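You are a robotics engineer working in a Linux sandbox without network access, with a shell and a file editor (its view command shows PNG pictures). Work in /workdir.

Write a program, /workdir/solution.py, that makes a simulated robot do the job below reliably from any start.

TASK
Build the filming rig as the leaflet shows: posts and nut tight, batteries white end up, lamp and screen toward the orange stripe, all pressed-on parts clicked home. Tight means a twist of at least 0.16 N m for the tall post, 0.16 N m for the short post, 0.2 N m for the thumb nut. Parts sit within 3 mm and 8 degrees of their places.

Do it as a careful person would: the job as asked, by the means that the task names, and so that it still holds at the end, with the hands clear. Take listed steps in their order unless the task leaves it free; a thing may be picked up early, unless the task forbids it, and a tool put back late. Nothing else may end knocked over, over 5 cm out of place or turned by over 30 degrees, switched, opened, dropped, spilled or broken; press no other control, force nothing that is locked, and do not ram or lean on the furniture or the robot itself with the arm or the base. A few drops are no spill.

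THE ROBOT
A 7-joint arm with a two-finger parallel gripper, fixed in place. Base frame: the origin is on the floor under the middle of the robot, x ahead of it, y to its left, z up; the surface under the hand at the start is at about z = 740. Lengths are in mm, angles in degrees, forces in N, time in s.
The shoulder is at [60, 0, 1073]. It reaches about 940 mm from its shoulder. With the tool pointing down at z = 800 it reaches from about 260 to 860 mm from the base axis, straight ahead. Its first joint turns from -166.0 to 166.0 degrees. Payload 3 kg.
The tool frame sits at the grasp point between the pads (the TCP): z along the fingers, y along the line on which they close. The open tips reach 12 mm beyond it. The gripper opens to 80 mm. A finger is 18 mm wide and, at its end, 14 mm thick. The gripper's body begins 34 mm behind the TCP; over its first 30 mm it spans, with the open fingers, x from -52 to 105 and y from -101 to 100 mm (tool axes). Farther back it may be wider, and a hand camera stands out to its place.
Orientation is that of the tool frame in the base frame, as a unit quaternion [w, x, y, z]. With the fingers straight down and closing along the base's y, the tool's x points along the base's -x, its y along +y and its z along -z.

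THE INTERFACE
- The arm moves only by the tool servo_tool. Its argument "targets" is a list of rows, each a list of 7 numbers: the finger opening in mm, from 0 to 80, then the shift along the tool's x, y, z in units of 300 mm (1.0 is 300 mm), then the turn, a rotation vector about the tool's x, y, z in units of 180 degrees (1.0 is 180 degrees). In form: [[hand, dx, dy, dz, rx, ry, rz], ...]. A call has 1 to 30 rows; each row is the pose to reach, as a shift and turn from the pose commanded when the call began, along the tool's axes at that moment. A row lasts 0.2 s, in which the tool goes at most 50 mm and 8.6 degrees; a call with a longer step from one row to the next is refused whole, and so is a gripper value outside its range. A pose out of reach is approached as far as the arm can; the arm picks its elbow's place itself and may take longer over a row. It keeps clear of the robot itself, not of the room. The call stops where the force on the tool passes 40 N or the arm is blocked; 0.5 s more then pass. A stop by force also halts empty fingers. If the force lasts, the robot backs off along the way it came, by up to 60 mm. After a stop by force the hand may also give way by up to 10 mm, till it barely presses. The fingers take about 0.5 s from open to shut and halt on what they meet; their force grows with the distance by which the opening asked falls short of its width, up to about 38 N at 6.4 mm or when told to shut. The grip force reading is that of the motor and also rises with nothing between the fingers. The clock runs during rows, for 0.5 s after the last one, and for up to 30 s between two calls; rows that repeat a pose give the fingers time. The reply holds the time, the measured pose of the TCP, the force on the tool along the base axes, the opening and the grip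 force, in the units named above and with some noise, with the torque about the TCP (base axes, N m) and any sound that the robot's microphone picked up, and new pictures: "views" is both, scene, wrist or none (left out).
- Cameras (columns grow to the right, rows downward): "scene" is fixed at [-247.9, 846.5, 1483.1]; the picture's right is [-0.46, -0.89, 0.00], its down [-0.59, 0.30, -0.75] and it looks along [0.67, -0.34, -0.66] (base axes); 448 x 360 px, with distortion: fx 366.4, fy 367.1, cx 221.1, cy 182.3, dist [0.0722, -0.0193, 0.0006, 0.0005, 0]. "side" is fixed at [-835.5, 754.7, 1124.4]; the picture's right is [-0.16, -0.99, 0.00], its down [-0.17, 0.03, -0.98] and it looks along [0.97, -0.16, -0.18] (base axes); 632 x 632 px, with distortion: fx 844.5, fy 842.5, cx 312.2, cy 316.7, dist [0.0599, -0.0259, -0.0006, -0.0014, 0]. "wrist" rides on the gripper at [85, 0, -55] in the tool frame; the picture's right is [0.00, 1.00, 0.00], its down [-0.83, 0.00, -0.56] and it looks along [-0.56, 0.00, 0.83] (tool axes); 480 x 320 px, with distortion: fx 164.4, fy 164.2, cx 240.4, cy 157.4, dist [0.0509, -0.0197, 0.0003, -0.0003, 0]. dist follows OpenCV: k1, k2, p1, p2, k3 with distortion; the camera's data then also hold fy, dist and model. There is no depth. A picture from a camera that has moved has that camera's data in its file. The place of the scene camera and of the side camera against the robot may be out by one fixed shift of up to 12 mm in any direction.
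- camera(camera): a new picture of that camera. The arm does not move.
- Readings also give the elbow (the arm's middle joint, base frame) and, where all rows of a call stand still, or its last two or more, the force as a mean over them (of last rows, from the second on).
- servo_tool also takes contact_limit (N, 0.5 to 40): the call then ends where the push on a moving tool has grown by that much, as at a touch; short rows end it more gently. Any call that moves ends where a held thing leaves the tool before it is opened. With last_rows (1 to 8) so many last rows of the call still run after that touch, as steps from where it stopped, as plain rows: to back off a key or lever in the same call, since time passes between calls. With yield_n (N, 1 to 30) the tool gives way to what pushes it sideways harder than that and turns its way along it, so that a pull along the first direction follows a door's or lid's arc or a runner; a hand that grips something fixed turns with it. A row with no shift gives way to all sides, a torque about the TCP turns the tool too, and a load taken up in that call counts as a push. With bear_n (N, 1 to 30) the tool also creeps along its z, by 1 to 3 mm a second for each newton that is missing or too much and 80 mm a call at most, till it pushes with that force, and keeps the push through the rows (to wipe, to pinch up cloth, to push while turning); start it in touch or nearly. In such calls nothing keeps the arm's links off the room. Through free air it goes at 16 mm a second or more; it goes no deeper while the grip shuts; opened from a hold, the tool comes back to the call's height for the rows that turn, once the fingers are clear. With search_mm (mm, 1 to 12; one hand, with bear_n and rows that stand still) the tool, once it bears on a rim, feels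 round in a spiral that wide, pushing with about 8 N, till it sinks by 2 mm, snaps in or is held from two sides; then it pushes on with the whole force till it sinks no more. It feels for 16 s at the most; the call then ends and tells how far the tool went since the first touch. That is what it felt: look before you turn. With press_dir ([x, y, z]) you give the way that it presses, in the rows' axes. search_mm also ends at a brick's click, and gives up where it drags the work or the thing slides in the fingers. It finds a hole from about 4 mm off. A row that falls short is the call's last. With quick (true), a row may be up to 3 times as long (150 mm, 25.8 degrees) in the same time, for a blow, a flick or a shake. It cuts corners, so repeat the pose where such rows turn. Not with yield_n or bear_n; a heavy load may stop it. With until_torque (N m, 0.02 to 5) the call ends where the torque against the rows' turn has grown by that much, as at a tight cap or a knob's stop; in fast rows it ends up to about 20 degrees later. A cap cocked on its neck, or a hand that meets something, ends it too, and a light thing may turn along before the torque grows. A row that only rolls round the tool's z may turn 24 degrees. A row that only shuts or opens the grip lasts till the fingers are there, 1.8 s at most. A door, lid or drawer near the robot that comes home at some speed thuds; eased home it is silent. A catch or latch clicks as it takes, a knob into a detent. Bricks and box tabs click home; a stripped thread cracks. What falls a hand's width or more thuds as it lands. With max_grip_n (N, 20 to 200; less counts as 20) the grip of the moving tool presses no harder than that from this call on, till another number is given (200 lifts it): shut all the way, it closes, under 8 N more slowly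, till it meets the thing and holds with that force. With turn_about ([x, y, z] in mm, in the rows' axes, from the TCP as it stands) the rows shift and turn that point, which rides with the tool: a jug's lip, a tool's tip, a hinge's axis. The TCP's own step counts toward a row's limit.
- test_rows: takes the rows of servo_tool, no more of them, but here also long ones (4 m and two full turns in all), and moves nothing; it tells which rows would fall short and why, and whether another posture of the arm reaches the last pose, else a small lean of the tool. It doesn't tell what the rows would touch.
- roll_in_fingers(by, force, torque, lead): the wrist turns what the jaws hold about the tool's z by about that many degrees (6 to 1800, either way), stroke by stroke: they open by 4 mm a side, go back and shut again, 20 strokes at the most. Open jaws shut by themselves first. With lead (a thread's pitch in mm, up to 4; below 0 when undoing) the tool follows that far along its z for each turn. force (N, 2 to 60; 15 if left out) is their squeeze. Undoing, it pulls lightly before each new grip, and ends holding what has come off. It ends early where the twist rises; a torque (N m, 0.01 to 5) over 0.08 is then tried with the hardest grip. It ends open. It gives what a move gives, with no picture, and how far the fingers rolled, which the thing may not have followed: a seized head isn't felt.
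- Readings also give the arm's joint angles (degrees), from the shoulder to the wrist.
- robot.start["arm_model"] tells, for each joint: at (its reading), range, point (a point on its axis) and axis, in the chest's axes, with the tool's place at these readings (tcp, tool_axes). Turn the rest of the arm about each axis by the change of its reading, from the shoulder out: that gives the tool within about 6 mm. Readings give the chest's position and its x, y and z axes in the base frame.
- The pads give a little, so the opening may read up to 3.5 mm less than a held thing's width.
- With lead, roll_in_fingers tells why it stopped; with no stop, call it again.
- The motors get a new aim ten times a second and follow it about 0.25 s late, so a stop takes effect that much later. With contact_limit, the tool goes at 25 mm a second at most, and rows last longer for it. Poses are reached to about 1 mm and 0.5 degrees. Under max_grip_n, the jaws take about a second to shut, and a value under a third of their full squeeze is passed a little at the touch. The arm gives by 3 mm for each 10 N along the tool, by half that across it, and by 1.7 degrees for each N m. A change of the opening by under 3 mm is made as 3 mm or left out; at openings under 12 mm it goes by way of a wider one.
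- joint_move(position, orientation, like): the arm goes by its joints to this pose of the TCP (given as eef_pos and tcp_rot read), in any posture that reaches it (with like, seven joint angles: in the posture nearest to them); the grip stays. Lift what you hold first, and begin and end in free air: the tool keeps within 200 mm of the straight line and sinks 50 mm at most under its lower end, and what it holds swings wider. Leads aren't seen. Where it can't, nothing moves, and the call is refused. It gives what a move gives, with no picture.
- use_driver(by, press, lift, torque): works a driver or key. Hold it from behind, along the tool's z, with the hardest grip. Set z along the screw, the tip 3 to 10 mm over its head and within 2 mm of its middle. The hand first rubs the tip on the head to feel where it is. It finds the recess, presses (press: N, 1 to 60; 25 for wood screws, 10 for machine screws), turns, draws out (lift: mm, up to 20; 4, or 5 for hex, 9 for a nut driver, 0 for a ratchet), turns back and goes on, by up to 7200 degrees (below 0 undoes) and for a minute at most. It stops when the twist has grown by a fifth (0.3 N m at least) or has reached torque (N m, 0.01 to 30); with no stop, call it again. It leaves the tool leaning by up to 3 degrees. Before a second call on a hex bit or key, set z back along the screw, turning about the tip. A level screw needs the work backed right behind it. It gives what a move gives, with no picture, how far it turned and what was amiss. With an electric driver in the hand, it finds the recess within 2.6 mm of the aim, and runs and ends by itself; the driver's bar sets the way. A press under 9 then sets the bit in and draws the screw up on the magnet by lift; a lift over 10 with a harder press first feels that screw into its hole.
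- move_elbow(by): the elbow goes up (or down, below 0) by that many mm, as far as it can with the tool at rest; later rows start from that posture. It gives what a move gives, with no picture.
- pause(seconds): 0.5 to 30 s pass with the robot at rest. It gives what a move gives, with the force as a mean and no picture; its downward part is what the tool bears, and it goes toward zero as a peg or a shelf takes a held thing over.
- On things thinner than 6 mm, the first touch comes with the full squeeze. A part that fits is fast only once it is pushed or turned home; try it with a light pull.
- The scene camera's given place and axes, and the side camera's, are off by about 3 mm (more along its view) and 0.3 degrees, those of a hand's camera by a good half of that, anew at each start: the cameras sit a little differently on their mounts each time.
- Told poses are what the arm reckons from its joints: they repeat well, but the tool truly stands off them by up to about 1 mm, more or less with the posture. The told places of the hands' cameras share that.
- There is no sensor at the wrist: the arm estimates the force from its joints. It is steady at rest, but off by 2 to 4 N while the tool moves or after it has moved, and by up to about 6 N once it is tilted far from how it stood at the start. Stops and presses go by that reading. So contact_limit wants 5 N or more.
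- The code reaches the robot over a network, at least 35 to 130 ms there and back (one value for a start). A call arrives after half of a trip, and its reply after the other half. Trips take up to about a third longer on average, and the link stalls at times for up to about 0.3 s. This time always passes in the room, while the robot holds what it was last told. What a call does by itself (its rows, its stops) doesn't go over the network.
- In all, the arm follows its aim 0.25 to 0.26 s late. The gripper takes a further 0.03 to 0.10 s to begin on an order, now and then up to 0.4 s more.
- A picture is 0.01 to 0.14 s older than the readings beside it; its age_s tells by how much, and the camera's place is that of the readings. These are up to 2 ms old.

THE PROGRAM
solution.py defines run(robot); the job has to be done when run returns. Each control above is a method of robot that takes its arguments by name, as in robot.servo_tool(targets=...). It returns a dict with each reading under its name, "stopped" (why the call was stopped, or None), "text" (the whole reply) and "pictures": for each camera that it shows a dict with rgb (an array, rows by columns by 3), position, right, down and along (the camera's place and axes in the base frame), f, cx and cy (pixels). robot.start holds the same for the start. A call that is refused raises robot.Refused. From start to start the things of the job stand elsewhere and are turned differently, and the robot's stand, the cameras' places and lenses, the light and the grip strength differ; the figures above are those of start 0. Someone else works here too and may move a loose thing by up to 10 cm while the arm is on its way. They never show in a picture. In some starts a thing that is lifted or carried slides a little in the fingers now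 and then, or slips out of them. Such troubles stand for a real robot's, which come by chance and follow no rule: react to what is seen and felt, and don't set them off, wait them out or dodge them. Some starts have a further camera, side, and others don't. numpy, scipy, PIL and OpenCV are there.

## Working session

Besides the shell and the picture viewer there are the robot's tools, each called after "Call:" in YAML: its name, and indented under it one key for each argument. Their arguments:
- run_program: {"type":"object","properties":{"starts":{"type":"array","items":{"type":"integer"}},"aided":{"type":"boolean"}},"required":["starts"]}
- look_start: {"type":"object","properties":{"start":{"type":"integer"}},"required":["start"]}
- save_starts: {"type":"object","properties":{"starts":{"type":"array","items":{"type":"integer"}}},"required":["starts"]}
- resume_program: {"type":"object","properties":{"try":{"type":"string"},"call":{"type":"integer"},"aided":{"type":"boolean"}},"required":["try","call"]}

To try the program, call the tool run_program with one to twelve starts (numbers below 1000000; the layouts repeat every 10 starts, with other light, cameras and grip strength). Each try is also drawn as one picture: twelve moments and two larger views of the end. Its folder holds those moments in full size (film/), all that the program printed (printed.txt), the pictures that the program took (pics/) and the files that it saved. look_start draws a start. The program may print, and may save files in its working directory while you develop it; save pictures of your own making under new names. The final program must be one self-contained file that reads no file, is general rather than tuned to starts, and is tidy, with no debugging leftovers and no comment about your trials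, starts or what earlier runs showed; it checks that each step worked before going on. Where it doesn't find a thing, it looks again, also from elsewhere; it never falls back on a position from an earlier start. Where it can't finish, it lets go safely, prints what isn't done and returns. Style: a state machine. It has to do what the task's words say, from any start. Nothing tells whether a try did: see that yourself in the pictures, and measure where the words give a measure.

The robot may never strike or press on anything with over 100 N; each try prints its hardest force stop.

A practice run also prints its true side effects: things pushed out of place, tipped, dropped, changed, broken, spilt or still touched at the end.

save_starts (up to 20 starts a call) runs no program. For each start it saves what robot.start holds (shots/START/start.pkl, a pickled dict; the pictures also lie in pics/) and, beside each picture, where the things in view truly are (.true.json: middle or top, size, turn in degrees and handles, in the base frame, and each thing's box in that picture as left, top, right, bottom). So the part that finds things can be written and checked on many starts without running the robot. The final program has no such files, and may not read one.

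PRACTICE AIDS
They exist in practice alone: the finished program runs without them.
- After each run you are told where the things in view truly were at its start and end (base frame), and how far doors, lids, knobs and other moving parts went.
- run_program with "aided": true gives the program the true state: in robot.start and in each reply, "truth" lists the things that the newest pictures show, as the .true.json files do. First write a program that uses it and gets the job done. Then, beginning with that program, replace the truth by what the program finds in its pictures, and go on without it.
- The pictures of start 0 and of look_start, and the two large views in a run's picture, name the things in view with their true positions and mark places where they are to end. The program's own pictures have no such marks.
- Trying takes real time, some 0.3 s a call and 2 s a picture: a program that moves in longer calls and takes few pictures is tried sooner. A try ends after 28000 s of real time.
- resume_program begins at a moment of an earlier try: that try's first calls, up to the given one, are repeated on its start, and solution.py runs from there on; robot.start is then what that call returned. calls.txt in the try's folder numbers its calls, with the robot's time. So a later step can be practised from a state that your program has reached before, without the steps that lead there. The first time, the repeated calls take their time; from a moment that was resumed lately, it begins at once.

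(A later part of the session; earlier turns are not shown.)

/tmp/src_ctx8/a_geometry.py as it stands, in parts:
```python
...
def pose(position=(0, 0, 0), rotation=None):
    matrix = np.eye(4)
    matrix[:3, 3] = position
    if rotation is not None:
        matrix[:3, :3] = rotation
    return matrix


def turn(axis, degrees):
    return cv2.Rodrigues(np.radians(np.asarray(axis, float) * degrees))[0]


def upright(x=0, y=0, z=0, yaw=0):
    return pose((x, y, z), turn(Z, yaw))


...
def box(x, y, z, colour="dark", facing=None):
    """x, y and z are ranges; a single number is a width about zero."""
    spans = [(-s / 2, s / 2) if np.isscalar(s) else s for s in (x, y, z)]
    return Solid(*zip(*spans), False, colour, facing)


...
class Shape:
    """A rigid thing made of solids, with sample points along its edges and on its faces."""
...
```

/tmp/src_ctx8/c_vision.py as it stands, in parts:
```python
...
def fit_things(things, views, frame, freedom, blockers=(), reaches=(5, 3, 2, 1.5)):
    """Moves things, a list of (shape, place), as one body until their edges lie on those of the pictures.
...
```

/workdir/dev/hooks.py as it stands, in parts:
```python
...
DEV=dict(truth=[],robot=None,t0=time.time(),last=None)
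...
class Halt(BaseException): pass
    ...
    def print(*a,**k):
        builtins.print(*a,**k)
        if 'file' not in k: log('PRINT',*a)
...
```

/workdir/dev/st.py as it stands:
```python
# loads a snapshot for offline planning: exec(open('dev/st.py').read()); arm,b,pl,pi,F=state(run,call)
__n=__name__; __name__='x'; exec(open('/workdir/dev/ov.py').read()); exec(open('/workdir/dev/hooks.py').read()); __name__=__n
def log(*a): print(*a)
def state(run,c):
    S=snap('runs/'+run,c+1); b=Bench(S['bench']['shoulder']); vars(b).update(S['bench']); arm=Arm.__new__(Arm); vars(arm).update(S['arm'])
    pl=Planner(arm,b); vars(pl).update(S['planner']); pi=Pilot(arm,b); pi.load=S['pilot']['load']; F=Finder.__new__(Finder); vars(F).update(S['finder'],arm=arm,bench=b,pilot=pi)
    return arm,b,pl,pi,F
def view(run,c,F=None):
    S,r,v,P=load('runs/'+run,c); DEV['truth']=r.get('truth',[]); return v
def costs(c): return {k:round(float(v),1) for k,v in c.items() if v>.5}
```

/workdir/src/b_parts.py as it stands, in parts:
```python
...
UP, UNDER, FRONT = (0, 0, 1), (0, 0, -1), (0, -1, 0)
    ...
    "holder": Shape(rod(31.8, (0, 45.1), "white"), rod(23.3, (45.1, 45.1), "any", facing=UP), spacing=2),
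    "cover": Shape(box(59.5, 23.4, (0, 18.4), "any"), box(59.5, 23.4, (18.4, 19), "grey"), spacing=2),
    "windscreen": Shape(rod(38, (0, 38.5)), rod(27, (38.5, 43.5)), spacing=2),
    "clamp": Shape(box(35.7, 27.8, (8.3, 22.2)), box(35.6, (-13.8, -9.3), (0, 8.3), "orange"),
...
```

View /workdir/pics/a.png

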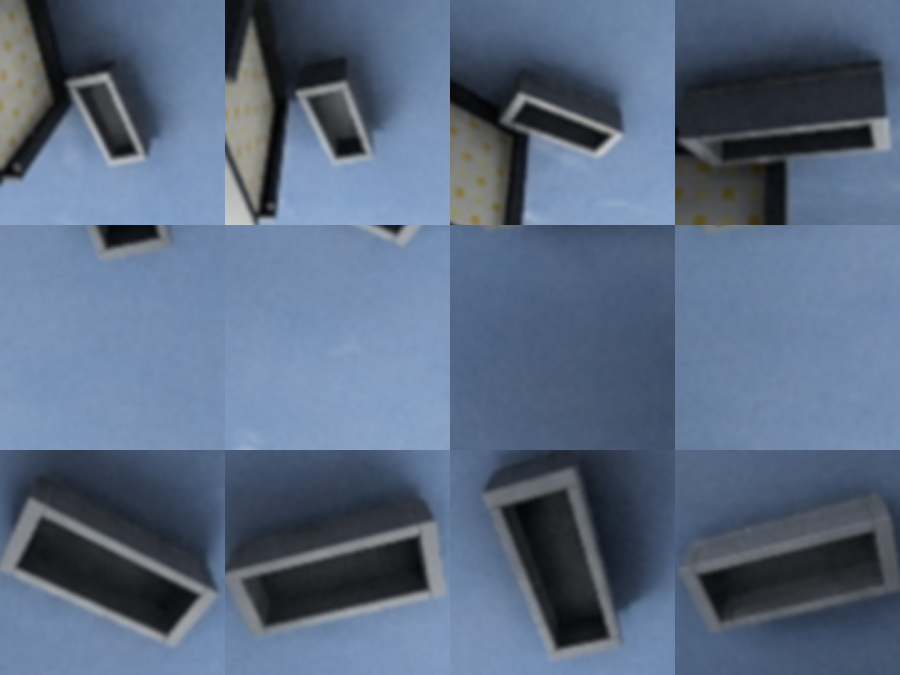

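```bash
cd /workdir; cat src/a_geometry.py; cat dev/lies.py dev/ov.py
```

```text
"""Builds the filming rig with a 7-joint arm and its hand camera.

Lengths are in mm, angles in degrees. A pose is a 4 x 4 matrix in the robot's base frame.
"""
import contextlib
import copy
import itertools
from collections import Counter
from dataclasses import dataclass, replace
from enum import Enum, auto
from functools import cached_property, lru_cache

import cv2
import numpy as np
from scipy.spatial import ConvexHull
from scipy.spatial.transform import Rotation

# ---------------------------------------------------------------- geometry

X, Y, Z = np.eye(3)
DOWN = np.diag([-1.0, 1.0, -1.0])


def pose(position=(0, 0, 0), rotation=None):
    matrix = np.eye(4)
    matrix[:3, 3] = position
    if rotation is not None:
        matrix[:3, :3] = rotation
    return matrix


def turn(axis, degrees):
    return cv2.Rodrigues(np.radians(np.asarray(axis, float) * degrees))[0]


def upright(x=0, y=0, z=0, yaw=0):
    return pose((x, y, z), turn(Z, yaw))


def tool_at(position, heading, lean=0.0):
    """The hand points down with its camera behind it, seen along heading, and leans its fingers ahead."""
    return pose(position, turn(Z, heading) @ turn(Y, -lean) @ DOWN)


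def twist(vector):
    """The pose of a small shift and turn, given as six numbers."""
    return pose(vector[:3], turn(vector[3:], 1))


def inverse(matrix):
    return cv2.invert(matrix)[1]


def apply(matrix, points):
    return np.asarray(points, float) @ matrix[:3, :3].T + matrix[:3, 3]


def shifted(matrix, shift):
    return pose(shift) @ matrix


def unit(vectors):
    return vectors / np.maximum(np.linalg.norm(vectors, axis=-1, keepdims=True), 1e-9)


def wrap(angle, period=360):
    return (angle + period / 2) % period - period / 2


def direction(degrees):
    return np.array([np.cos(np.radians(degrees)), np.sin(np.radians(degrees)), 0.0])


def angle_of(vector):
    return float(np.degrees(np.arctan2(vector[1], vector[0])))


def yaw_of(matrix):
    return angle_of((matrix[0, 0] + matrix[1, 1], matrix[1, 0] - matrix[0, 1]))


def tilt_of(matrix):
    return float(np.degrees(np.arccos(np.clip(matrix[2, 2], -1, 1))))


def distance(a, b):
    return float(np.linalg.norm(a[:3, 3] - b[:3, 3]))


@dataclass(frozen=True)
class Solid:
    """A box, or a cylinder along z, with its colour. A flat one is a mark on a face."""
    low: tuple
    high: tuple
    round: bool = False
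    colour: str = "dark"
    facing: tuple = None


def box(x, y, z, colour="dark", facing=None):
    """x, y and z are ranges; a single number is a width about zero."""
    spans = [(-s / 2, s / 2) if np.isscalar(s) else s for s in (x, y, z)]
    return Solid(*zip(*spans), False, colour, facing)


def rod(diameter, z, colour="dark", at=(0, 0), facing=None):
    r = diameter / 2
    return Solid((at[0] - r, at[1] - r, z[0]), (at[0] + r, at[1] + r, z[1]), True, colour, facing)


class Shape:
    """A rigid thing made of solids, with sample points along its edges and on its faces."""

    def __init__(self, *solids, spacing=2.5):
        self.solids = solids
        self.spacing = spacing
        bodies = [s for s in solids if s.facing is None]
        low, high = np.array([s.low for s in bodies], float), np.array([s.high for s in bodies], float)
        self.middles, self.halves = (low + high) / 2, (high - low) / 2
        self.round = np.array([s.round for s in bodies])
        self.low, self.high = low.min(0), high.max(0)
        self.middle = (self.low + self.high) / 2
        self.radius = np.linalg.norm(self.high - self.low) / 2

    @cached_property
    def edges(self):
        """Rows of point, tangent and the normals of the two faces that meet there; and each row's colour."""
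        return self._by_colour(self._edges_of)

    @cached_property
    def faces(self):
        """Points on the faces, and their colours."""
        return self._by_colour(self._faces_of)

    @cached_property
    def cloud(self):
        return np.concatenate([self.edges[0][::2, 0], self.faces[0]])

    @cached_property
    def corners(self):
        return np.concatenate([self.middles + self.halves * signs for signs in itertools.product((1, -1), repeat=3)])

    @cached_property
    def tips(self):
        """The corners of the boxes, and points on the rims of the cylinders."""
        scale = np.where(self.round[:, None], (0.707, 0.707, 1), 1)
        return np.concatenate([self.middles + self.halves * scale * signs for signs in itertools.product((1, -1), repeat=3)])

    def laid(self, rotation):
        """The pose, with this rotation, in which the shape's lowest point is at height 0."""
        return pose(-Z * (self.edges[0][:, 0] @ rotation[2]).min(), rotation)

    def travel(self, start, goal):
        """The longest way that any corner goes between two places."""
        return np.linalg.norm(apply(goal - start, self.corners), axis=1).max()

    def gap(self, points):
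        """The signed distance of each point from the shape."""
        offsets = np.asarray(points, float).T[:, None] - self.middles.T[..., None]
        x, y, z = np.abs(offsets) - self.halves.T[..., None]
        x[self.round], y[self.round] = np.hypot(*offsets[:2, self.round]) - self.halves[self.round, :1], -1e3
        outside = np.sqrt(np.maximum(x, 0) ** 2 + np.maximum(y, 0) ** 2 + np.maximum(z, 0) ** 2)
        return (outside + np.minimum(np.maximum(np.maximum(x, y), z), 0)).min(0)

    def hits(self, origin, rays, shrink=0.0):
        """For each ray and solid, the multiple of the ray at which it enters; inf if it misses."""
        start, halves = origin - self.middles, self.halves - shrink
        rays = np.where(np.abs(rays) < 1e-9, 1e-9, rays)[:, None]
        first, second = (-halves - start) / rays, (halves - start) / rays
        enter, leave = np.minimum(first, second).max(2), np.maximum(first, second).min(2)
        if self.round.any():
            a = (rays[..., :2] ** 2).sum(2)
            b = (rays[..., :2] * start[:, :2]).sum(2)
            square = b * b - a * ((start[:, :2] ** 2).sum(1) - halves[:, 0] ** 2)
            root = np.sqrt(np.maximum(square, 0))
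            enter = np.where(self.round, np.maximum(enter, (-b - root) / a), enter)
            leave = np.where(self.round, np.minimum(leave, (-b + root) / a), leave)
        return np.where((enter < leave) & (enter > 0), enter, np.inf)

    def hides(self, origin, points, shrink=0.25):
        return self.hits(origin, points - origin, shrink).min(1) < 1

    def _fractions(self, length):
        count = int(np.clip(length / self.spacing + 0.37, 1, 40))
        return (np.arange(count) + 0.5) / count

    def _by_colour(self, sample):
        samples = [sample(solid) for solid in self.solids]
        return np.concatenate(samples), np.repeat([s.colour for s in self.solids], [len(s) for s in samples])

    def _edges_of(self, solid):
        middle, half = np.add(solid.low, solid.high) / 2, np.subtract(solid.high, solid.low) / 2
        found = []
        if solid.round:
            for share in self._fractions(2.5 * np.pi * half[0]):
                out = direction(360 * share)
                found += [(middle + out * half[0] + Z * half[2] * side, np.cross(Z, out), out, Z * side)
                          for side in ((1, -1) if solid.facing is None else (1,))]
        else:
            for along, (a, b) in zip(range(3), ((1, 2), (2, 0), (0, 1))):
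                sides = [(1,) if half[k] == 0 else (1, -1) for k in (a, b)]
                for sa, sb in itertools.product(*sides) if half[along] else ():
                    axis, na, nb = np.eye(3)[along], np.eye(3)[a] * sa, np.eye(3)[b] * sb
                    found += [(middle + (na + nb + axis * (2 * share - 1)) * half, axis, na, nb)
                              for share in self._fractions(2 * half[along])]
        found = np.array(found)
        if solid.facing is not None:
            found[:, 2] = found[:, 3] = solid.facing
        elif not any(s.colour != solid.colour for s in self.solids if s.facing is None and self._touch(s, solid)):
            point, _, na, nb = found.transpose(1, 0, 2)
            covered = [self.gap(point + 0.3 * (na * i + nb * j)) < 0 for i, j in ((1, -1), (-1, 1), (1, 1))]
            found = found[np.sum(covered, axis=0) % 2 == 0]
        return found

    def _faces_of(self, solid):
        middle, half = np.add(solid.low, solid.high) / 2, np.subtract(solid.high, solid.low) / 2
        areas = 4 * np.roll(half, 1) * np.roll(half, 2)
        random = np.random.default_rng(0)
        count = int(4 * np.sqrt(areas.sum()))
        spots = random.uniform(-0.8, 0.8, (count, 3))
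        sides = random.choice(3, count, p=areas / areas.sum())
        spots[np.arange(count), sides] = random.choice((-1, 1), count)
        if solid.round:
            spots[:, :2] = unit(spots[:, :2]) * np.abs(spots[:, :2]).max(1, keepdims=True)
        points = middle + spots * half
        for other in self.solids:
            if other is not solid and solid.facing is None:
                points = points[Shape(Solid(other.low, other.high, other.round)).gap(points) > 0.1]
        return points

    @staticmethod
    def _touch(a, b):
        return np.all(np.minimum(a.high, b.high) >= np.maximum(a.low, b.low))

    def outline(self, eye):
        """Points and tangents of the edges that can be seen from eye."""
        point, tangent, na, nb = self.edges[0].transpose(1, 0, 2)
        sight = unit(eye - point)
        faces = np.maximum((na * sight).sum(1), (nb * sight).sum(1)) > 0.03
        points, tangents = [point[faces]], [tangent[faces]]
        for middle, half in zip(self.middles[self.round], self.halves[self.round]):
            toward = eye[:2] - middle[:2]
            if np.hypot(*toward) > half[0] * 1.05:
                spread = np.degrees(np.arccos(half[0] / np.hypot(*toward)))
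                heights = np.outer(2 * self._fractions(2 * half[2]) - 1, Z * half[2])
                for side in (spread, -spread):
                    points.append(middle + direction(angle_of(toward) + side) * half[0] + heights)
                    tangents.append(np.tile(Z, (len(heights), 1)))
        points, tangents = np.concatenate(points), np.concatenate(tangents)
        return points, tangents, ~self.hides(eye, points)
# re-runs every recorded best_lie offline: python3 dev/lies.py [-v] run-prefixes... [name=part] ; prints evidence, right/wrong
__name__0=__name__; __name__='x'; exec(open('/workdir/dev/ov.py').read()); exec(open('/workdir/dev/hooks.py').read())
__name__=__name__0; import re,multiprocessing as mp
OUT=[]
def log(*a): OUT.append(' '.join(map(str,a)))
def cases(d):
    L=open(d+'/log.txt').read().split('\n'); vs=sorted(int(f[-8:-4]) for f in glob.glob(d+'/v*.pkl')); prev=0; seen=set()
    for l in L:
        m=re.match(r'#(\d+) (\w+) ?(.*)',l)
        if not m: continue
        c=int(m[1])
        if m[2]=='lie' and c not in seen:
            seen.add(c); n=re.match(r'([a-z ]+?) \d',m[3])[1]; cs=[v for v in vs if prev<v<=c][-4:]
            if len(cs)>1: yield d,n,cs
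        if m[2] in('lie','MOVE','held','refit','PRINT','DROP'): prev=c
def work(case):
    d,n,cs=case; S=snap(d,cs[0]); b=Bench(S['bench']['shoulder']); vars(b).update(S['bench'])
    arm=Arm.__new__(Arm); arm.shoulder=b.shoulder; F=Finder.__new__(Finder); vars(F).update(S['finder'],arm=arm,bench=b,pilot=None); F.refuted=[]
    rs=[pickle.load(open('%s/v%04d.pkl'%(d,c),'rb')) for c in cs]; V=[View(r,F.mount,cast_of(d),TINT) for r in rs]; DEV['truth']=[t for r in rs for t in r['truth']]
    A=0; y=0
    for v in V: e=apply(v.tool,CAMERA); u=v.tool[:3,:3]@SIGHT; M=np.eye(3)-np.outer(u,u); A=A+M; y=y+M@e
    mid=np.linalg.solve(A,y); far=min(np.linalg.norm(mid-v.camera[:3,3]) for v in V)>max(215,1.25*(SHAPES[n].radius+70)+10); radius=135 if far else 25+SHAPES[n].radius/2
    b.mislay(n,mid); OUT.clear(); t=time.time(); e,P,base=F.best_lie(n,V,mid,radius); t=time.time()-t
    key='battery' if 'battery' in n else n; T=[x for x in DEV['truth'] if NAMES.get(x['name'],x['name'])==key]
    T=[x for x in T if key!='battery' or all(np.linalg.norm(apply(p,BATTERY.middle)-x['centre'])>5 for k,p in b.places.items() if 'battery' in k)]
    m=apply(P,SHAPES[n].middle); T=min(T,key=lambda x:np.linalg.norm(m-x['centre']),default=None)
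    there=T is not None and np.hypot(*(mid-T['centre'])[:2])<radius+5
    err=np.linalg.norm(m-T['centre']) if T else 999; good=err<7 and abs(tilt_of(P)-T['tilt'])<15
    return d[5:].replace('start',''),cs[-1],n,far,there,good,err,e,t,'%d/%.0f'%(T['tilt'] if T else -1,tilt_of(P)),list(OUT)
if __name__0=='__main__':
    a=sys.argv[1:]; names=[x[5:] for x in a if x.startswith('name=')]; calls=[int(x[2:]) for x in a if x.startswith('c=')]
    C=[c for p in a if p[0]=='0' for d in sorted(glob.glob('runs/'+p+'*')) if os.path.exists(d+'/log.txt') for c in cases(d) if (not names or c[1] in names) and (not calls or c[2][-1] in calls)]
    R=mp.get_context('fork').Pool(2).map(work,C,1)
    for far in (True,False):
        G=[r for r in R if r[3]==far]; print('SEEK' if far else 'EXAMINE','time %.1f'%np.mean([r[8] for r in G] or [0]))
        print(' true :',' '.join('%s%02d'%(r[2][:3],100*r[7]) for r in sorted(G,key=lambda r:r[7]) if r[5]))
        print(' false:',' '.join('%s%02d%s'%(r[2][:3],100*r[7],'(%s#%d)'%r[:2]*bool(r[7]>.2)) for r in sorted(G,key=lambda r:-r[7]) if not r[4] and not r[5] and r[7]>.1))
        print(' wrong:',' '.join('%s%02d(%s#%d e%.0f t%s)'%(r[2][:3],100*r[7],r[0],r[1],r[6],r[9]) for r in G if r[4] and not r[5]))
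    if '-v' in a:
        for r in R: print(r[0],r[1],*r[10])
# overlay of the model (from the snapshot before the picture) on saved views: python3 dev/ov.py run call[:name] ...
exec(open('/workdir/dev/data.py').read())
def snap(d,c):
    fs=[f for f in sorted(glob.glob(d+'/s*.pkl'),key=os.path.getmtime) if int(os.path.basename(f)[1:5])<c]; return pickle.load(open(fs[-1],'rb'))
def load(d,c):
    S=snap(d,c); r=pickle.load(open('%s/v%04d.pkl'%(d,c),'rb')); v=View(r,S['finder']['mount'],cast_of(d),TINT); P=dict(S['bench']['places'])
    if S['pilot']['load']: P[S['pilot']['load'][0]]=v.tool@S['pilot']['load'][1]
    elif S['state']=='CARRY': P[S['move']['name']]=v.tool@inverse(S['move']['grasp'])
    return S,r,v,P
if __name__=='__main__':
    ims=[]
    for a in sys.argv[1:]:
        if '_start' in a: d='runs/'+a; continue
        c,n=(a.split(':')+[None])[:2]; S,r,v,P=load(d,int(c)); s=4 if n else 1.5
        raw=draw(v,[],s); im=draw(v,[(SHAPES[k],p) for k,p in P.items()],s) if n else raw
        if n:
            u=v.project(apply(P[n],SHAPES[n].middle)[None])[0][0]; x,y=int(np.clip(u[0]-55,0,370)*s),int(np.clip(u[1]-55,0,210)*s)
            im=np.vstack([raw[y:y+440,x:x+440],im[y:y+440,x:x+440]])
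        ims.append(im)
    if not n:
        while len(ims)%2: ims.append(ims[0]*0)
        cv2.imwrite('pics/a.png',np.vstack([np.hstack(ims[i:i+2]) for i in range(0,len(ims),2)]))
    else: cv2.imwrite('pics/a.png',np.hstack(ims))
```

```bash
cd /workdir; cat src/e_arm.py src/f_bench.py
```

```text
# ---------------------------------------------------------------- the arm

UPPER_ARM, FOREARM, WRIST_OFFSET, WRIST_TO_TCP = 326.6, 392.8, 88.0, 207.0
LEAD = 1.15  # how far the threads advance in a turn
ROLL_RANGE = (-106, 196)  # the heading, counted from the way out from the shoulder, that the last joint allows


class Trouble(Exception):
    """A step did not work."""


class OutOfReach(Trouble):
    """The arm could not take a pose."""


def attitude(tool):
    """Splits the tool's orientation into a heading and a swing (a level rotation vector) away from straight down."""
    axis = np.cross(-Z, tool[:3, 2])
    swing = unit(axis) * np.degrees(np.arctan2(np.linalg.norm(axis), -tool[2, 2]))
    return yaw_of(turn(swing, -1) @ tool[:3, :3] @ DOWN), swing


def line(start, goal, step=40.0, turn_step=8.0, count=None):
    """Poses on the straight way from start to goal."""
    spin = Rotation.from_matrix(goal[:3, :3] @ start[:3, :3].T).as_rotvec(degrees=True)
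    count = count or max(1, int(np.ceil(max(distance(start, goal) / step, np.linalg.norm(spin) / turn_step))))
    return [pose(start[:3, 3] + (goal[:3, 3] - start[:3, 3]) * k / count, turn(spin, k / count) @ start[:3, :3])
            for k in range(1, count + 1)]


def backed(tool, length):
    """The pose drawn back along the fingers."""
    return tool @ pose((0, 0, -length))


def raised(matrix, height):
    return shifted(matrix, Z * height)


class Arm:
    """Moves the robot by poses in the base frame and keeps its newest reading."""

    def __init__(self, robot):
        self.robot = robot
        self.reading = robot.start
        self.aim = self.tool
        self.opening = min(80.0, robot.start["width"])
        self.shoulder = np.array(robot.start["chest position"]) + np.array(robot.start["chest axes"])[0] * 60
        self.snaps = 0

    @property
    def tool(self):
        return tool_pose(self.reading)

    @property
    def width(self):
        return self.reading["width"]

    @property
    def force(self):
        return np.array(self.reading.get("mean force", self.reading["contact_force"]), float)

    def bearing(self, point):
        return angle_of(np.asarray(point)[:2] - self.shoulder[:2])

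    def radius(self, point):
        return float(np.hypot(*(np.asarray(point)[:2] - self.shoulder[:2])))

    def roll(self, tool):
        return wrap(attitude(tool)[0] - self.bearing(tool[:3, 3]) - 45) + 45

    def wrist(self, tool):
        flange = tool[:3, 3] - WRIST_TO_TCP * tool[:3, 2]
        home = self.shoulder - flange
        return flange + WRIST_OFFSET * unit(home - (home @ tool[:3, 2]) * tool[:3, 2])

    def spare_reach(self, tool):
        """How much farther the arm could stretch at this pose; below zero if it cannot take it."""
        stretch = np.linalg.norm(self.wrist(tool) - self.shoulder)
        roll, sideways = self.roll(tool), abs(attitude(tool)[1] @ direction(self.bearing(tool[:3, 3])))
        spare_roll = min(roll - ROLL_RANGE[0], ROLL_RANGE[1] - roll) - max(sideways - 15, 0)
        return min(UPPER_ARM + FOREARM - stretch, stretch - 270, 3 * spare_roll)

    def spare_upright(self, point):
        """How much farther the arm could stretch with the hand pointing down at this point."""
        rise = point[2] + WRIST_TO_TCP - self.shoulder[2]
        return UPPER_ARM + FOREARM - np.hypot(self.radius(point) - WRIST_OFFSET, rise)

    def sweep(self, start, goal):
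        """Poses from start to goal, round the shoulder, that roll the way the last joint allows."""
        first, last = (np.r_[self.radius(t[:3, 3]), self.bearing(t[:3, 3]), t[2, 3], self.roll(t),
                             turn(Z, -self.bearing(t[:3, 3])) @ attitude(t)[1]] for t in (start, goal))
        change = last - first
        turning = abs(change[1] + change[3]) + np.linalg.norm(change[4:]) + abs(change[1]) * np.linalg.norm(last[4:]) / 57
        count = max(1, int(np.ceil(max(distance(start, goal) / 35, turning / 7.5))))
        poses = []
        for k in range(1, count + 1):
            radius, bearing, height, roll, *swing = first + change * k / count
            position = np.r_[(self.shoulder + direction(bearing) * radius)[:2], height]
            poses.append(pose(position, turn(Z, bearing) @ turn(swing, 1) @ turn(Z, roll) @ DOWN))
        return poses

    def within_reach(self, tool):
        """The pose, drawn in toward the shoulder if the arm is too short for it."""
        excess = np.linalg.norm(self.wrist(tool) - self.shoulder) - (UPPER_ARM + FOREARM - 3)
        return shifted(tool, -direction(self.bearing(tool[:3, 3])) * max(1.1 * excess, 0))

    def call(self, name, **arguments):
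        self.reading = getattr(self.robot, name)(**arguments)
        self.reading.get("heard") and log("HEARD", self.reading["heard"])  #dev
        self.snaps += any(sound in str(self.reading.get("heard")) for sound in ("snap", "click"))
        return self.reading["stopped"]

    def follow(self, poses, opening=None, **options):
        """Goes through the poses; gives the reason if it was stopped."""
        if opening is not None:
            self.opening = float(np.clip(opening, 0, 80))
        steps = [step for start, goal in zip([self.aim, *poses], poses) for step in line(start, goal, 45, 8.3)]
        while steps:
            relative = [inverse(self.aim) @ step for step in steps[:30]]
            spins = Rotation.from_matrix([r[:3, :3] for r in relative]).as_rotvec() / np.pi
            count = next((k for k, spin in enumerate(spins) if np.linalg.norm(spin) > 0.9), len(spins))
            rows = [[self.opening, *(r[:3, 3] / 300).tolist(), *s.tolist()] for r, s in zip(relative[:count], spins)]
            stopped = self.call("servo_tool", targets=rows, **options)
            if not stopped and "out of reach" in self.reading["text"]:
                stopped = "out of reach"
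            if stopped or "bear_n" in options:
                self.aim = self.tool
                return stopped
            self.aim, steps = steps[count - 1], steps[count:]
        return None

    def fly(self, poses, opening=None):
        """Goes through free air, where the measured pose also corrects the reckoned aim."""
        stopped = self.follow([*poses, poses[-1]], opening)
        if stopped:
            raise (OutOfReach if stopped == "out of reach" else Trouble)("the arm was stopped on its way: " + stopped)
        self.aim = line(self.aim, self.tool, count=2)[0]

    def settle(self, goal):
        """Comes to a pose in free air as closely as the readings tell."""
        for _ in range(4):
            self.fly(line(self.aim, goal, 8))
            if distance(self.tool, goal) < 0.3:
                break

    def creep(self, goal, step=3.0):
        """Goes slowly to goal or until it meets something; gives the distance that is left."""
        for _ in range(4):
            before = self.tool
            stopped = self.follow(line(self.aim, goal, step), contact_limit=7)
            if not stopped or distance(before, self.tool) < 2:
                break
        return distance(self.tool, goal)

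    def hold(self, rows=1, opening=None, **options):
        return self.follow([self.aim] * rows, opening, **options)

    def shut(self, force):
        self.hold(1, 0, max_grip_n=force)

    def search(self, width):
        """Bears down lightly and feels round for the way in."""
        self.hold(5, bear_n=8, search_mm=width, press_dir=(self.aim[:3, :3].T @ -Z).tolist())

    def wind(self, degrees, force, torque):
        """One stroke of screwing down, which leaves the fingers open; tells whether the twist rose to torque."""
        stopped = self.call("roll_in_fingers", by=float(degrees), force=force, torque=torque, lead=LEAD)
        self.aim, self.opening = self.tool, min(self.width, 80)
        if "hold nothing" in str(stopped):
            raise Trouble("there was nothing to screw down")
        return "twist" in str(stopped)


# ---------------------------------------------------------------- what is known of the bench

NEAR = 25.0  # gaps wider than this do not matter


@lru_cache(None)
def hand_shape(opening):
    """The fingers, the gripper's body, the camera and the wrist, in the tool's frame."""
    half = opening / 2
    fingers = [box(width, sorted((side * half, side * (half + thickness))), height) for side in (1, -1)
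               for width, thickness, height in ((18, 14, (-8, 12)), (20, 19, (-22, -8)), (21, 25, (-34, -22)))]
    body = box(42, 204, (-70, -34)), box(64, 204, (-110, -70)), box((-53, -20), 34, (-84, -44))
    camera = box((77, 109), 28, (-86, -48)), box((20, 56), 12, (-106, -79)), box((56, 78), 12, (-94, -70))
    wrist = rod(90, (-265, -108)), box((0, 72), (-72, 0), (-148, -108))
    return Shape(*fingers, *body, *camera, *wrist, spacing=200)


WRIST = Shape(box(125, 125, (-65, 100)), spacing=200)  # the room that the joints above the hand take up


def lowest(shape, place):
    return (shape.corners @ place[2, :3]).min() + place[2, 3]


def gap_between(shape, places, other, other_place):
    """The narrowest gap between a shape at these places and another one, as far as it is under NEAR."""
    between = np.linalg.inv(places) @ other_place
    middles = between[:, :3, :3] @ other.middle + between[:, :3, 3]
    between = between[shape.gap(middles) < other.radius + NEAR]
    gap = NEAR
    for solid, points, poses in ((other, shape.tips, np.linalg.inv(between)), (shape, other.cloud, between)):
        x, y, z = inside = np.hstack(poses[:, :3, :3] @ points.T + poses[:, :3, 3:]) if len(poses) else np.zeros((3, 0))
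        low, high = solid.low - gap, solid.high + gap
        near = (x > low[0]) & (x < high[0]) & (y > low[1]) & (y < high[1]) & (z > low[2]) & (z < high[2])
        gap = solid.gap(inside.T[near]).min(initial=gap)
    return gap


def depth_in(sides, points):
    """How far each point lies inside a convex outline, seen from above."""
    return -(points[:, :2] @ sides[:, :2].T + sides[:, 2]).max(1)


class Bench:
    """The table, the room round it, and the places of the things."""
    CELL, SPAN = 6, 200

    def __init__(self, shoulder):
        self.shoulder = shoulder
        self.table = TABLE_HEIGHT
        self.places = {}
        self.bases = dict.fromkeys(IN_BLOCK, "block")  # what each thing sits in or on, if not the table
        self.missing = {name: {name: np.eye(4)} for name in LOOSE}  # each with the poses of all that it carries
        self.missing["block"].update(IN_BLOCK)
        self.last_seen = {}  # for the missing parts that may have fallen
        self.cells = (np.indices((2 * self.SPAN, 2 * self.SPAN, 1)).reshape(3, -1).T - (self.SPAN, self.SPAN, 0)) * self.CELL
        self.bare = np.zeros((2 * self.SPAN, 2 * self.SPAN), np.uint8)
        self.rim = self.walls = None

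    def note(self, view):
        """Marks where the picture shows bare table. The room is taken to hold that and the way to the shoulder."""
        bare = view.table_share(self.cells + Z * self.table).reshape(self.bare.shape) > 0.7
        self.bare |= cv2.morphologyEx(bare.astype(np.uint8), cv2.MORPH_OPEN, np.ones((3, 3)))
        count, labels, sizes, _ = cv2.connectedComponentsWithStats(self.bare)
        if count > 1:
            table = self.cells[labels.ravel() == 1 + sizes[1:, cv2.CC_STAT_AREA].argmax(), :2]
            corners = cv2.convexHull(np.float32(table))[:, 0]
            self.rim, self.walls = (ConvexHull(points).equations for points in (corners, [*corners, self.shoulder[:2]]))

    def is_bare(self, points):
        x, y = np.clip(np.rint(points[:, :2] / self.CELL).astype(int) + self.SPAN, 0, 2 * self.SPAN - 1).T
        return self.bare[x, y] > 0

    def is_open(self, points):
        """Which points lie over the part of the table that the job can be on: not behind the leaflet or far off."""
        inside = (depth_in(self.rim, points) > 12) & (np.abs(np.hypot(*(points - self.shoulder)[:, :2].T) - 620) < 380)
        if "leaflet" in self.places:
            x, y, _ = apply(inverse(self.places["leaflet"]), points).T
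            inside &= (y < 0) | (np.abs(x) > SHAPES["leaflet"].high[0] + 12)
        return inside

    def surface(self, points):
        """The points, moved up or down onto the table or onto what stands there."""
        sky = points.mean(0) + 1e5 * Z
        rays = np.c_[points[:, :2], np.full(len(points), self.table)] - sky
        shares = [shape.hits(apply(inverse(place), sky), rays @ place[:3, :3]).min(1) for shape, place in self.others(["leaflet"])]
        return sky + rays * np.min([np.ones(len(points)), *shares], axis=0)[:, None]

    def stands(self, name):
        """Whether a thing stands upright on the table or sits in its base."""
        place = self.places[name]
        return tilt_of(place) < 45 if name in self.bases else tilt_of(place) < 1 and place[2, 3] < self.table + 3

    def group(self, name):
        """The thing and all that it carries."""
        return [name, *(member for rider, base in self.bases.items() if base == name for member in self.group(rider))]

    def root(self, name):
        return self.root(self.bases[name]) if name in self.bases else name

    def things(self, names):
        return [(SHAPES[name], self.places[name]) for name in names]

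    def others(self, names):
        return self.things(name for name in self.places if name not in names)

    def put(self, name, place, base=None):
        self.forget(name)
        self.places[name] = place
        if base:
            self.bases[name] = base

    def forget(self, name):
        self.places.pop(name, None)
        self.bases.pop(name, None)

    def lose(self, name):
        back = inverse(self.places[name])
        self.missing[name] = {member: back @ self.places.pop(member) for member in self.group(name)}

    def mislay(self, name, spot):
        self.forget(name)
        self.last_seen[name] = spot
        self.missing[name] = {name: np.eye(4)}

    def regain(self, name, place):
        self.last_seen.pop(name, None)
        self.places.update({member: place @ inside for member, inside in self.missing.pop(name).items()})

    def move(self, name, motion):
        for member in self.group(name):
            self.places[member] = motion @ self.places[member]

    def seat(self, name):
        return self.places[STEPS[name].base] @ pose(STEPS[name].seat)

    def holders(self, name):
        """The places in which other things can hold a part, each with that thing."""
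        homes = {STEPS[name].base: pose(STEPS[name].seat), "block": IN_BLOCK.get(name)}
        return [(base, self.places[base] @ home) for base, home in homes.items() if base in self.places and home is not None]

    def gaps(self, shape, places, ignore=()):
        """The narrowest gap that a shape at these places leaves to each thing near it, and to the walls."""
        gaps = {"wall": min(depth_in(self.walls, apply(place, shape.corners)).min() for place in places)}
        middles = np.array([apply(place, shape.middle) for place in places])
        for name, own_place in self.places.items():
            apart = np.linalg.norm(middles - apply(own_place, SHAPES[name].middle), axis=1).min()
            if name not in ignore and apart < shape.radius + SHAPES[name].radius + NEAR:
                gaps[name] = gap_between(shape, places, SHAPES[name], own_place)
        return gaps

    def touches(self, name, place, gap):
        return min(self.gaps(SHAPES[name], [place]).values()) < gap

    def hand_gaps(self, tools, opening, ignore=()):
        hand = hand_shape(round(opening))
        return {**self.gaps(hand, tools, ignore), "table": min(lowest(hand, tool) for tool in tools) - self.table}


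# ---------------------------------------------------------------- moving about

CAMERA = np.array([85.0, 0, -55])  # the hand camera's place in the tool's frame
SIGHT = np.array([-0.5, 0, 0.866])  # a line of sight from it that passes clear of the fingers


class Pilot:
    """Takes the hand, and what it holds, from place to place over the things on the bench."""
    MARGIN = 16

    def __init__(self, arm, bench):
        self.arm, self.bench = arm, bench
        self.load = None  # the name of the held part and its pose in the tool's frame

    def clearance(self, tools, opening):
        gaps = self.bench.hand_gaps(tools, opening)
        gaps["wall"] += self.MARGIN
        if self.load:
            name, held = self.load
            places = [tool @ held for tool in tools]
            gaps["load"] = min(self.bench.gaps(SHAPES[name], places).values())
            gaps["table"] = min(gaps["table"], *(lowest(SHAPES[name], place) - self.bench.table for place in places))
        gaps["wrist"] = min(self.bench.gaps(WRIST, [pose(self.arm.wrist(tool)) for tool in tools]).values()) + self.MARGIN
        return min(gaps.values())

    def route(self, goal, opening):
        """Straight up, across at the lowest clear height, and straight down; None if no height is clear."""
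        arm, start = self.arm, self.arm.aim
        for height in np.arange(min(start[2, 3], goal[2, 3]), self.bench.table + 420, 15):
            first, last = (arm.within_reach(raised(tool, max(height - tool[2, 3], 0))) for tool in (start, goal))
            across = [arm.within_reach(tool) for tool in arm.sweep(first, last)]
            if all(self.clearance([tool], opening) >= self.MARGIN for tool in (first, *across)):
                return [*line(start, first, 30), first, *across, last, *line(last, goal, 20)]
        return None

    def travel(self, goal, opening=None):
        route = self.route(goal, max(opening or 0, self.arm.width))
        if not route:
            raise Trouble("no clear way was found")
        self.arm.fly(route, opening)

    def viewpoints(self, target, size, count, ignore=()):
        """Poses that show a thing of this size from different sides."""
        bearing, blockers = self.arm.bearing(target), self.bench.others(ignore)
        options = itertools.product((0, 45, -45, 85, -85, 135, 180), (0, 18, 35), (1, 1.3, 1.7, 2.3))
        chosen = {}
        for roll, lean, scale in sorted(options, key=lambda o: abs(o[0]) / 150 + o[1] / 40 + o[2]):
            tool = tool_at(target, bearing + roll, lean) @ pose(-CAMERA - SIGHT * scale * max(125, 1.2 * size))
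            eye = apply(tool, CAMERA)
            if (all(abs(roll - taken) > 40 for taken in chosen) and self.arm.spare_reach(tool) > 8
                    and not any(shape.hides(*np.split(apply(inverse(place), [eye, target]), 2))[0] for shape, place in blockers)
                    and self.clearance([tool], 80) >= self.MARGIN):
                chosen[roll] = tool
                if len(chosen) == count:
                    break
        return sorted(chosen.values(), key=lambda tool: abs(self.arm.roll(tool) - self.arm.roll(self.arm.aim)))
```

```bash
cd /workdir; export OMP_NUM_THREADS=1 OPENBLAS_NUM_THREADS=1; cat > dev/cav.py <<'E'
exec(open('/workdir/dev/st.py').read())
run='046_start122'
cs=[k for k in (int(f[-8:-4]) for f in sorted(glob.glob('runs/'+run+'/v*.pkl'))) if k<=823][-4:]
V=[view(run,c) for c in cs]
arm,b,pl,pi,F=state(run,823)
t=[t for t in DEV['truth'] if 'cover' in t['name']][0]; print(t)
P=upright(*t['centre'],t['yaw'])@pose(rotation=turn(X,180))@pose((0,0,-9.5))
for L in (49,50,51,52,53):
  row=[]
  for W in (14,15,16,17,18):
    S=Shape(box(59.5, 23.4, (0, 18.4), "any"), box(59.5, 23.4, (18.4, 19), "grey"), box(L,W,(0,0),"dark",UNDER),spacing=2)
    f=fit_things([(S,P)],V,pose(t['centre']),(5,5,1,0,0,5)); row.append('%.2f/%.2f'%(f.support,f.colour))
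  print(L,row)
E
python3 dev/cav.py
```

```text
{'name': 'battery cover', 'centre': [136.0, 735.0, 749.0], 'size': [60.0, 24.0, 18.0], 'yaw': -35.0, 'tilt': 180, 'foot_top_z': [740.0, 758.0]}
49 ['0.44/0.93', '0.45/0.93', '0.46/0.93', '0.52/0.93', '0.60/0.93']
50 ['0.48/0.93', '0.48/0.93', '0.50/0.93', '0.56/0.93', '0.64/0.93']
51 ['0.49/0.93', '0.49/0.93', '0.50/0.93', '0.59/0.93', '0.67/0.93']
52 ['0.47/0.93', '0.48/0.93', '0.48/0.93', '0.57/0.93', '0.66/0.93']
53 ['0.43/0.93', '0.43/0.93', '0.43/0.93', '0.52/0.93', '0.60/0.93']
```

```bash
cd /workdir; export OMP_NUM_THREADS=1 OPENBLAS_NUM_THREADS=1; sed -i 's/for L in (49,50,51,52,53)/for L in (50.6,51.3,52)/; s/for W in (14,15,16,17,18)/for W in (17.5,18,18.5,19,19.5,20)/' dev/cav.py; python3 dev/cav.py; grep -l "lie cover" runs/*/log.txt | tr '\n' ' '; grep -h "lie cover" runs/*/log.txt | sed 's/(.*r[0-9]*).*=>/=>/' | cut -c1-130
```

```text
{'name': 'battery cover', 'centre': [136.0, 735.0, 749.0], 'size': [60.0, 24.0, 18.0], 'yaw': -35.0, 'tilt': 180, 'foot_top_z': [740.0, 758.0]}
50.6 ['0.67/0.93', '0.67/0.93', '0.67/0.93', '0.66/0.93', '0.59/0.93', '0.49/0.93']
51.3 ['0.67/0.93', '0.66/0.93', '0.66/0.93', '0.64/0.93', '0.58/0.94', '0.48/0.93']
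52 ['0.66/0.93', '0.66/0.93', '0.64/0.93', '0.62/0.94', '0.57/0.94', '0.47/0.93']
runs/038_start52/log.txt runs/039_start69/log.txt runs/046_start121/log.txt runs/046_start122/log.txt runs/046_start123/log.txt runs/046_start124/log.txt runs/046_start125/log.txt runs/046_start128/log.txt #404 lie cover 285 0.76 0.76 0.20 0.20 0.55 0.13 0.00 0.44 0.29 0.28 0.00 0.00 0.54 0.18 0.29 0.09 0.00 0.00 0.07 0.05 0.00 0.13 0
#410 lie cover 176 0.52 0.52 0.31 0.16 0.23 0.14 0.35 0.13 0.16 0.17 0.14 0.15 0.22 0.14 0.35 0.16 0.07 0.10 0.09 0.10 0.10 0.08 0
#438 lie cover 133 0.45 0.45 0.16 0.15 0.35 0.21 0.23 0.32 0.18 0.20 0.10 0.07 0.35 0.20 0.32 0.21 0.06 0.10 0.08 0.03 0.05 0.07 0
#505 lie cover 265 => 0.09 up(-0.00 1.00 -0.00) at(195 654 752)  ERR(6.4 -27.5 2.7 y-0.2 t0/90)
#513 lie cover 2821 => 0.71 up(-0.03 0.16 0.99) at(189 681 750)  ERR(-0.3 -0.7 0.9 y-1.1 t0/9)
#521 lie cover 265 => 0.37 up(0.00 0.00 1.00) at(189 682 749)  ERR(-0.3 -0.3 -0.1 y-0.6)
#598 lie cover 2821 => 0.87 up(0.00 -0.00 1.00) at(199 659 750)  ERR(0.1 0.8 1.0 y-0.2)
#606 lie cover 267 => 0.65 up(0.00 -0.00 1.00) at(199 659 750)  ERR(0.0 1.0 1.0 y-0.4)
#284 lie cover 2821 => 0.53 up(-0.00 -1.00 -0.00) at(288 827 752)  ERR(-1.5 -2.7 3.3 y1.5 t180/90)
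#290 lie cover 267 => 0.27 up(-0.00 0.00 1.00) at(289 830 750)  ERR(0.2 -0.4 1.1 y-0.2 t180/0)
#678 lie cover 267 => 0.23 up(-0.00 -0.00 1.00) at(136 735 750)  
#733 lie cover 267 => 0.24 up(-0.00 -0.00 1.00) at(137 734 750)  ERR(0.9 0.1 1.1 y-0.2 t180/0)
#780 lie cover 267 => 0.23 up(-0.00 -0.00 1.00) at(137 734 750)  ERR(0.3 -0.9 1.1 y-0.2 t180/0)
#823 lie cover 267 => 0.24 up(0.00 0.00 1.00) at(137 735 750)  ERR(1.1 -0.1 1.1 y-0.3 t180/0)
#663 lie cover 2821 => 0.86 up(0.00 -0.00 1.00) at(328 615 749)  ERR(-0.0 -0.7 -0.1 y0.0)
#671 lie cover 267 => 0.78 up(-0.00 -0.00 1.00) at(328 615 749)  ERR(-0.0 -0.5 -0.1 y-0.0)
#67 lie cover 2821 => 0.74 up(0.00 -0.00 1.00) at(352 725 750)  ERR(-0.9 0.3 0.7 y0.4)
#75 lie cover 267 => 0.67 up(-0.00 -0.00 1.00) at(352 725 750)  ERR(-0.9 0.2 0.7 y0.3)
#658 lie cover 2821 => 0.84 up(0.00 -0.00 1.00) at(212 643 750)  ERR(-0.3 1.0 1.0 y-0.7)
#666 lie cover 267 => 0.69 up(0.00 -0.00 1.00) at(212 643 750)  ERR(-0.5 1.1 1.0 y-0.8)
#835 lie cover 2821 => 0.88 up(0.00 -0.00 1.00) at(268 600 751)  ERR(-0.2 0.8 1.6 y-0.4)
#843 lie cover 267 => 0.52 up(-0.00 -0.00 1.00) at(268 600 751)  ERR(-0.2 0.7 1.6 y-0.2)
```

```bash
cd /workdir; export OMP_NUM_THREADS=1 OPENBLAS_NUM_THREADS=1; cat dev/ed.py; python3 - <<'E'
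p='src/b_parts.py'; s=open(p).read()
a='''    "cover": Shape(box(59.5, 23.4, (0, 18.4), "any"), box(59.5, 23.4, (18.4, 19), "grey"), spacing=2),'''
b='''    "cover": Shape(box(59.5, 23.4, (0, 18.4), "any"), box(59.5, 23.4, (18.4, 19), "grey"),
                   box(51, 18.2, (0, 0), facing=UNDER), spacing=2),'''
assert a in s; open(p,'w').write(s.replace(a,b))
E
timeout 550 python3 dev/lies.py 038 039 046 name=cover
```

```text
def sub(p,*pairs):
    p='/workdir/src/'+p; s=open(p).read()
    for a,b in zip(pairs[::2],pairs[1::2]):
        assert a in s,(p,a); s=s.replace(a,b)
    open(p,'w').write(s)
def between(p,a,b,new):
    p='/workdir/src/'+p; s=open(p).read(); i=s.index(a); j=s.index(b,i) if b else len(s); open(p,'w').write(s[:i]+new+s[j:])
SEEK time 21.1
 true : cov58 cov73 cov75 cov76 cov84 cov86 cov87 cov87
 false: 
 wrong: 
EXAMINE time 8.9
 true : cov52 cov54 cov54 cov54 cov55 cov61 cov64 cov67 cov67 cov68 cov69 cov78
 false: cov55(046_122#678)
 wrong: 
```

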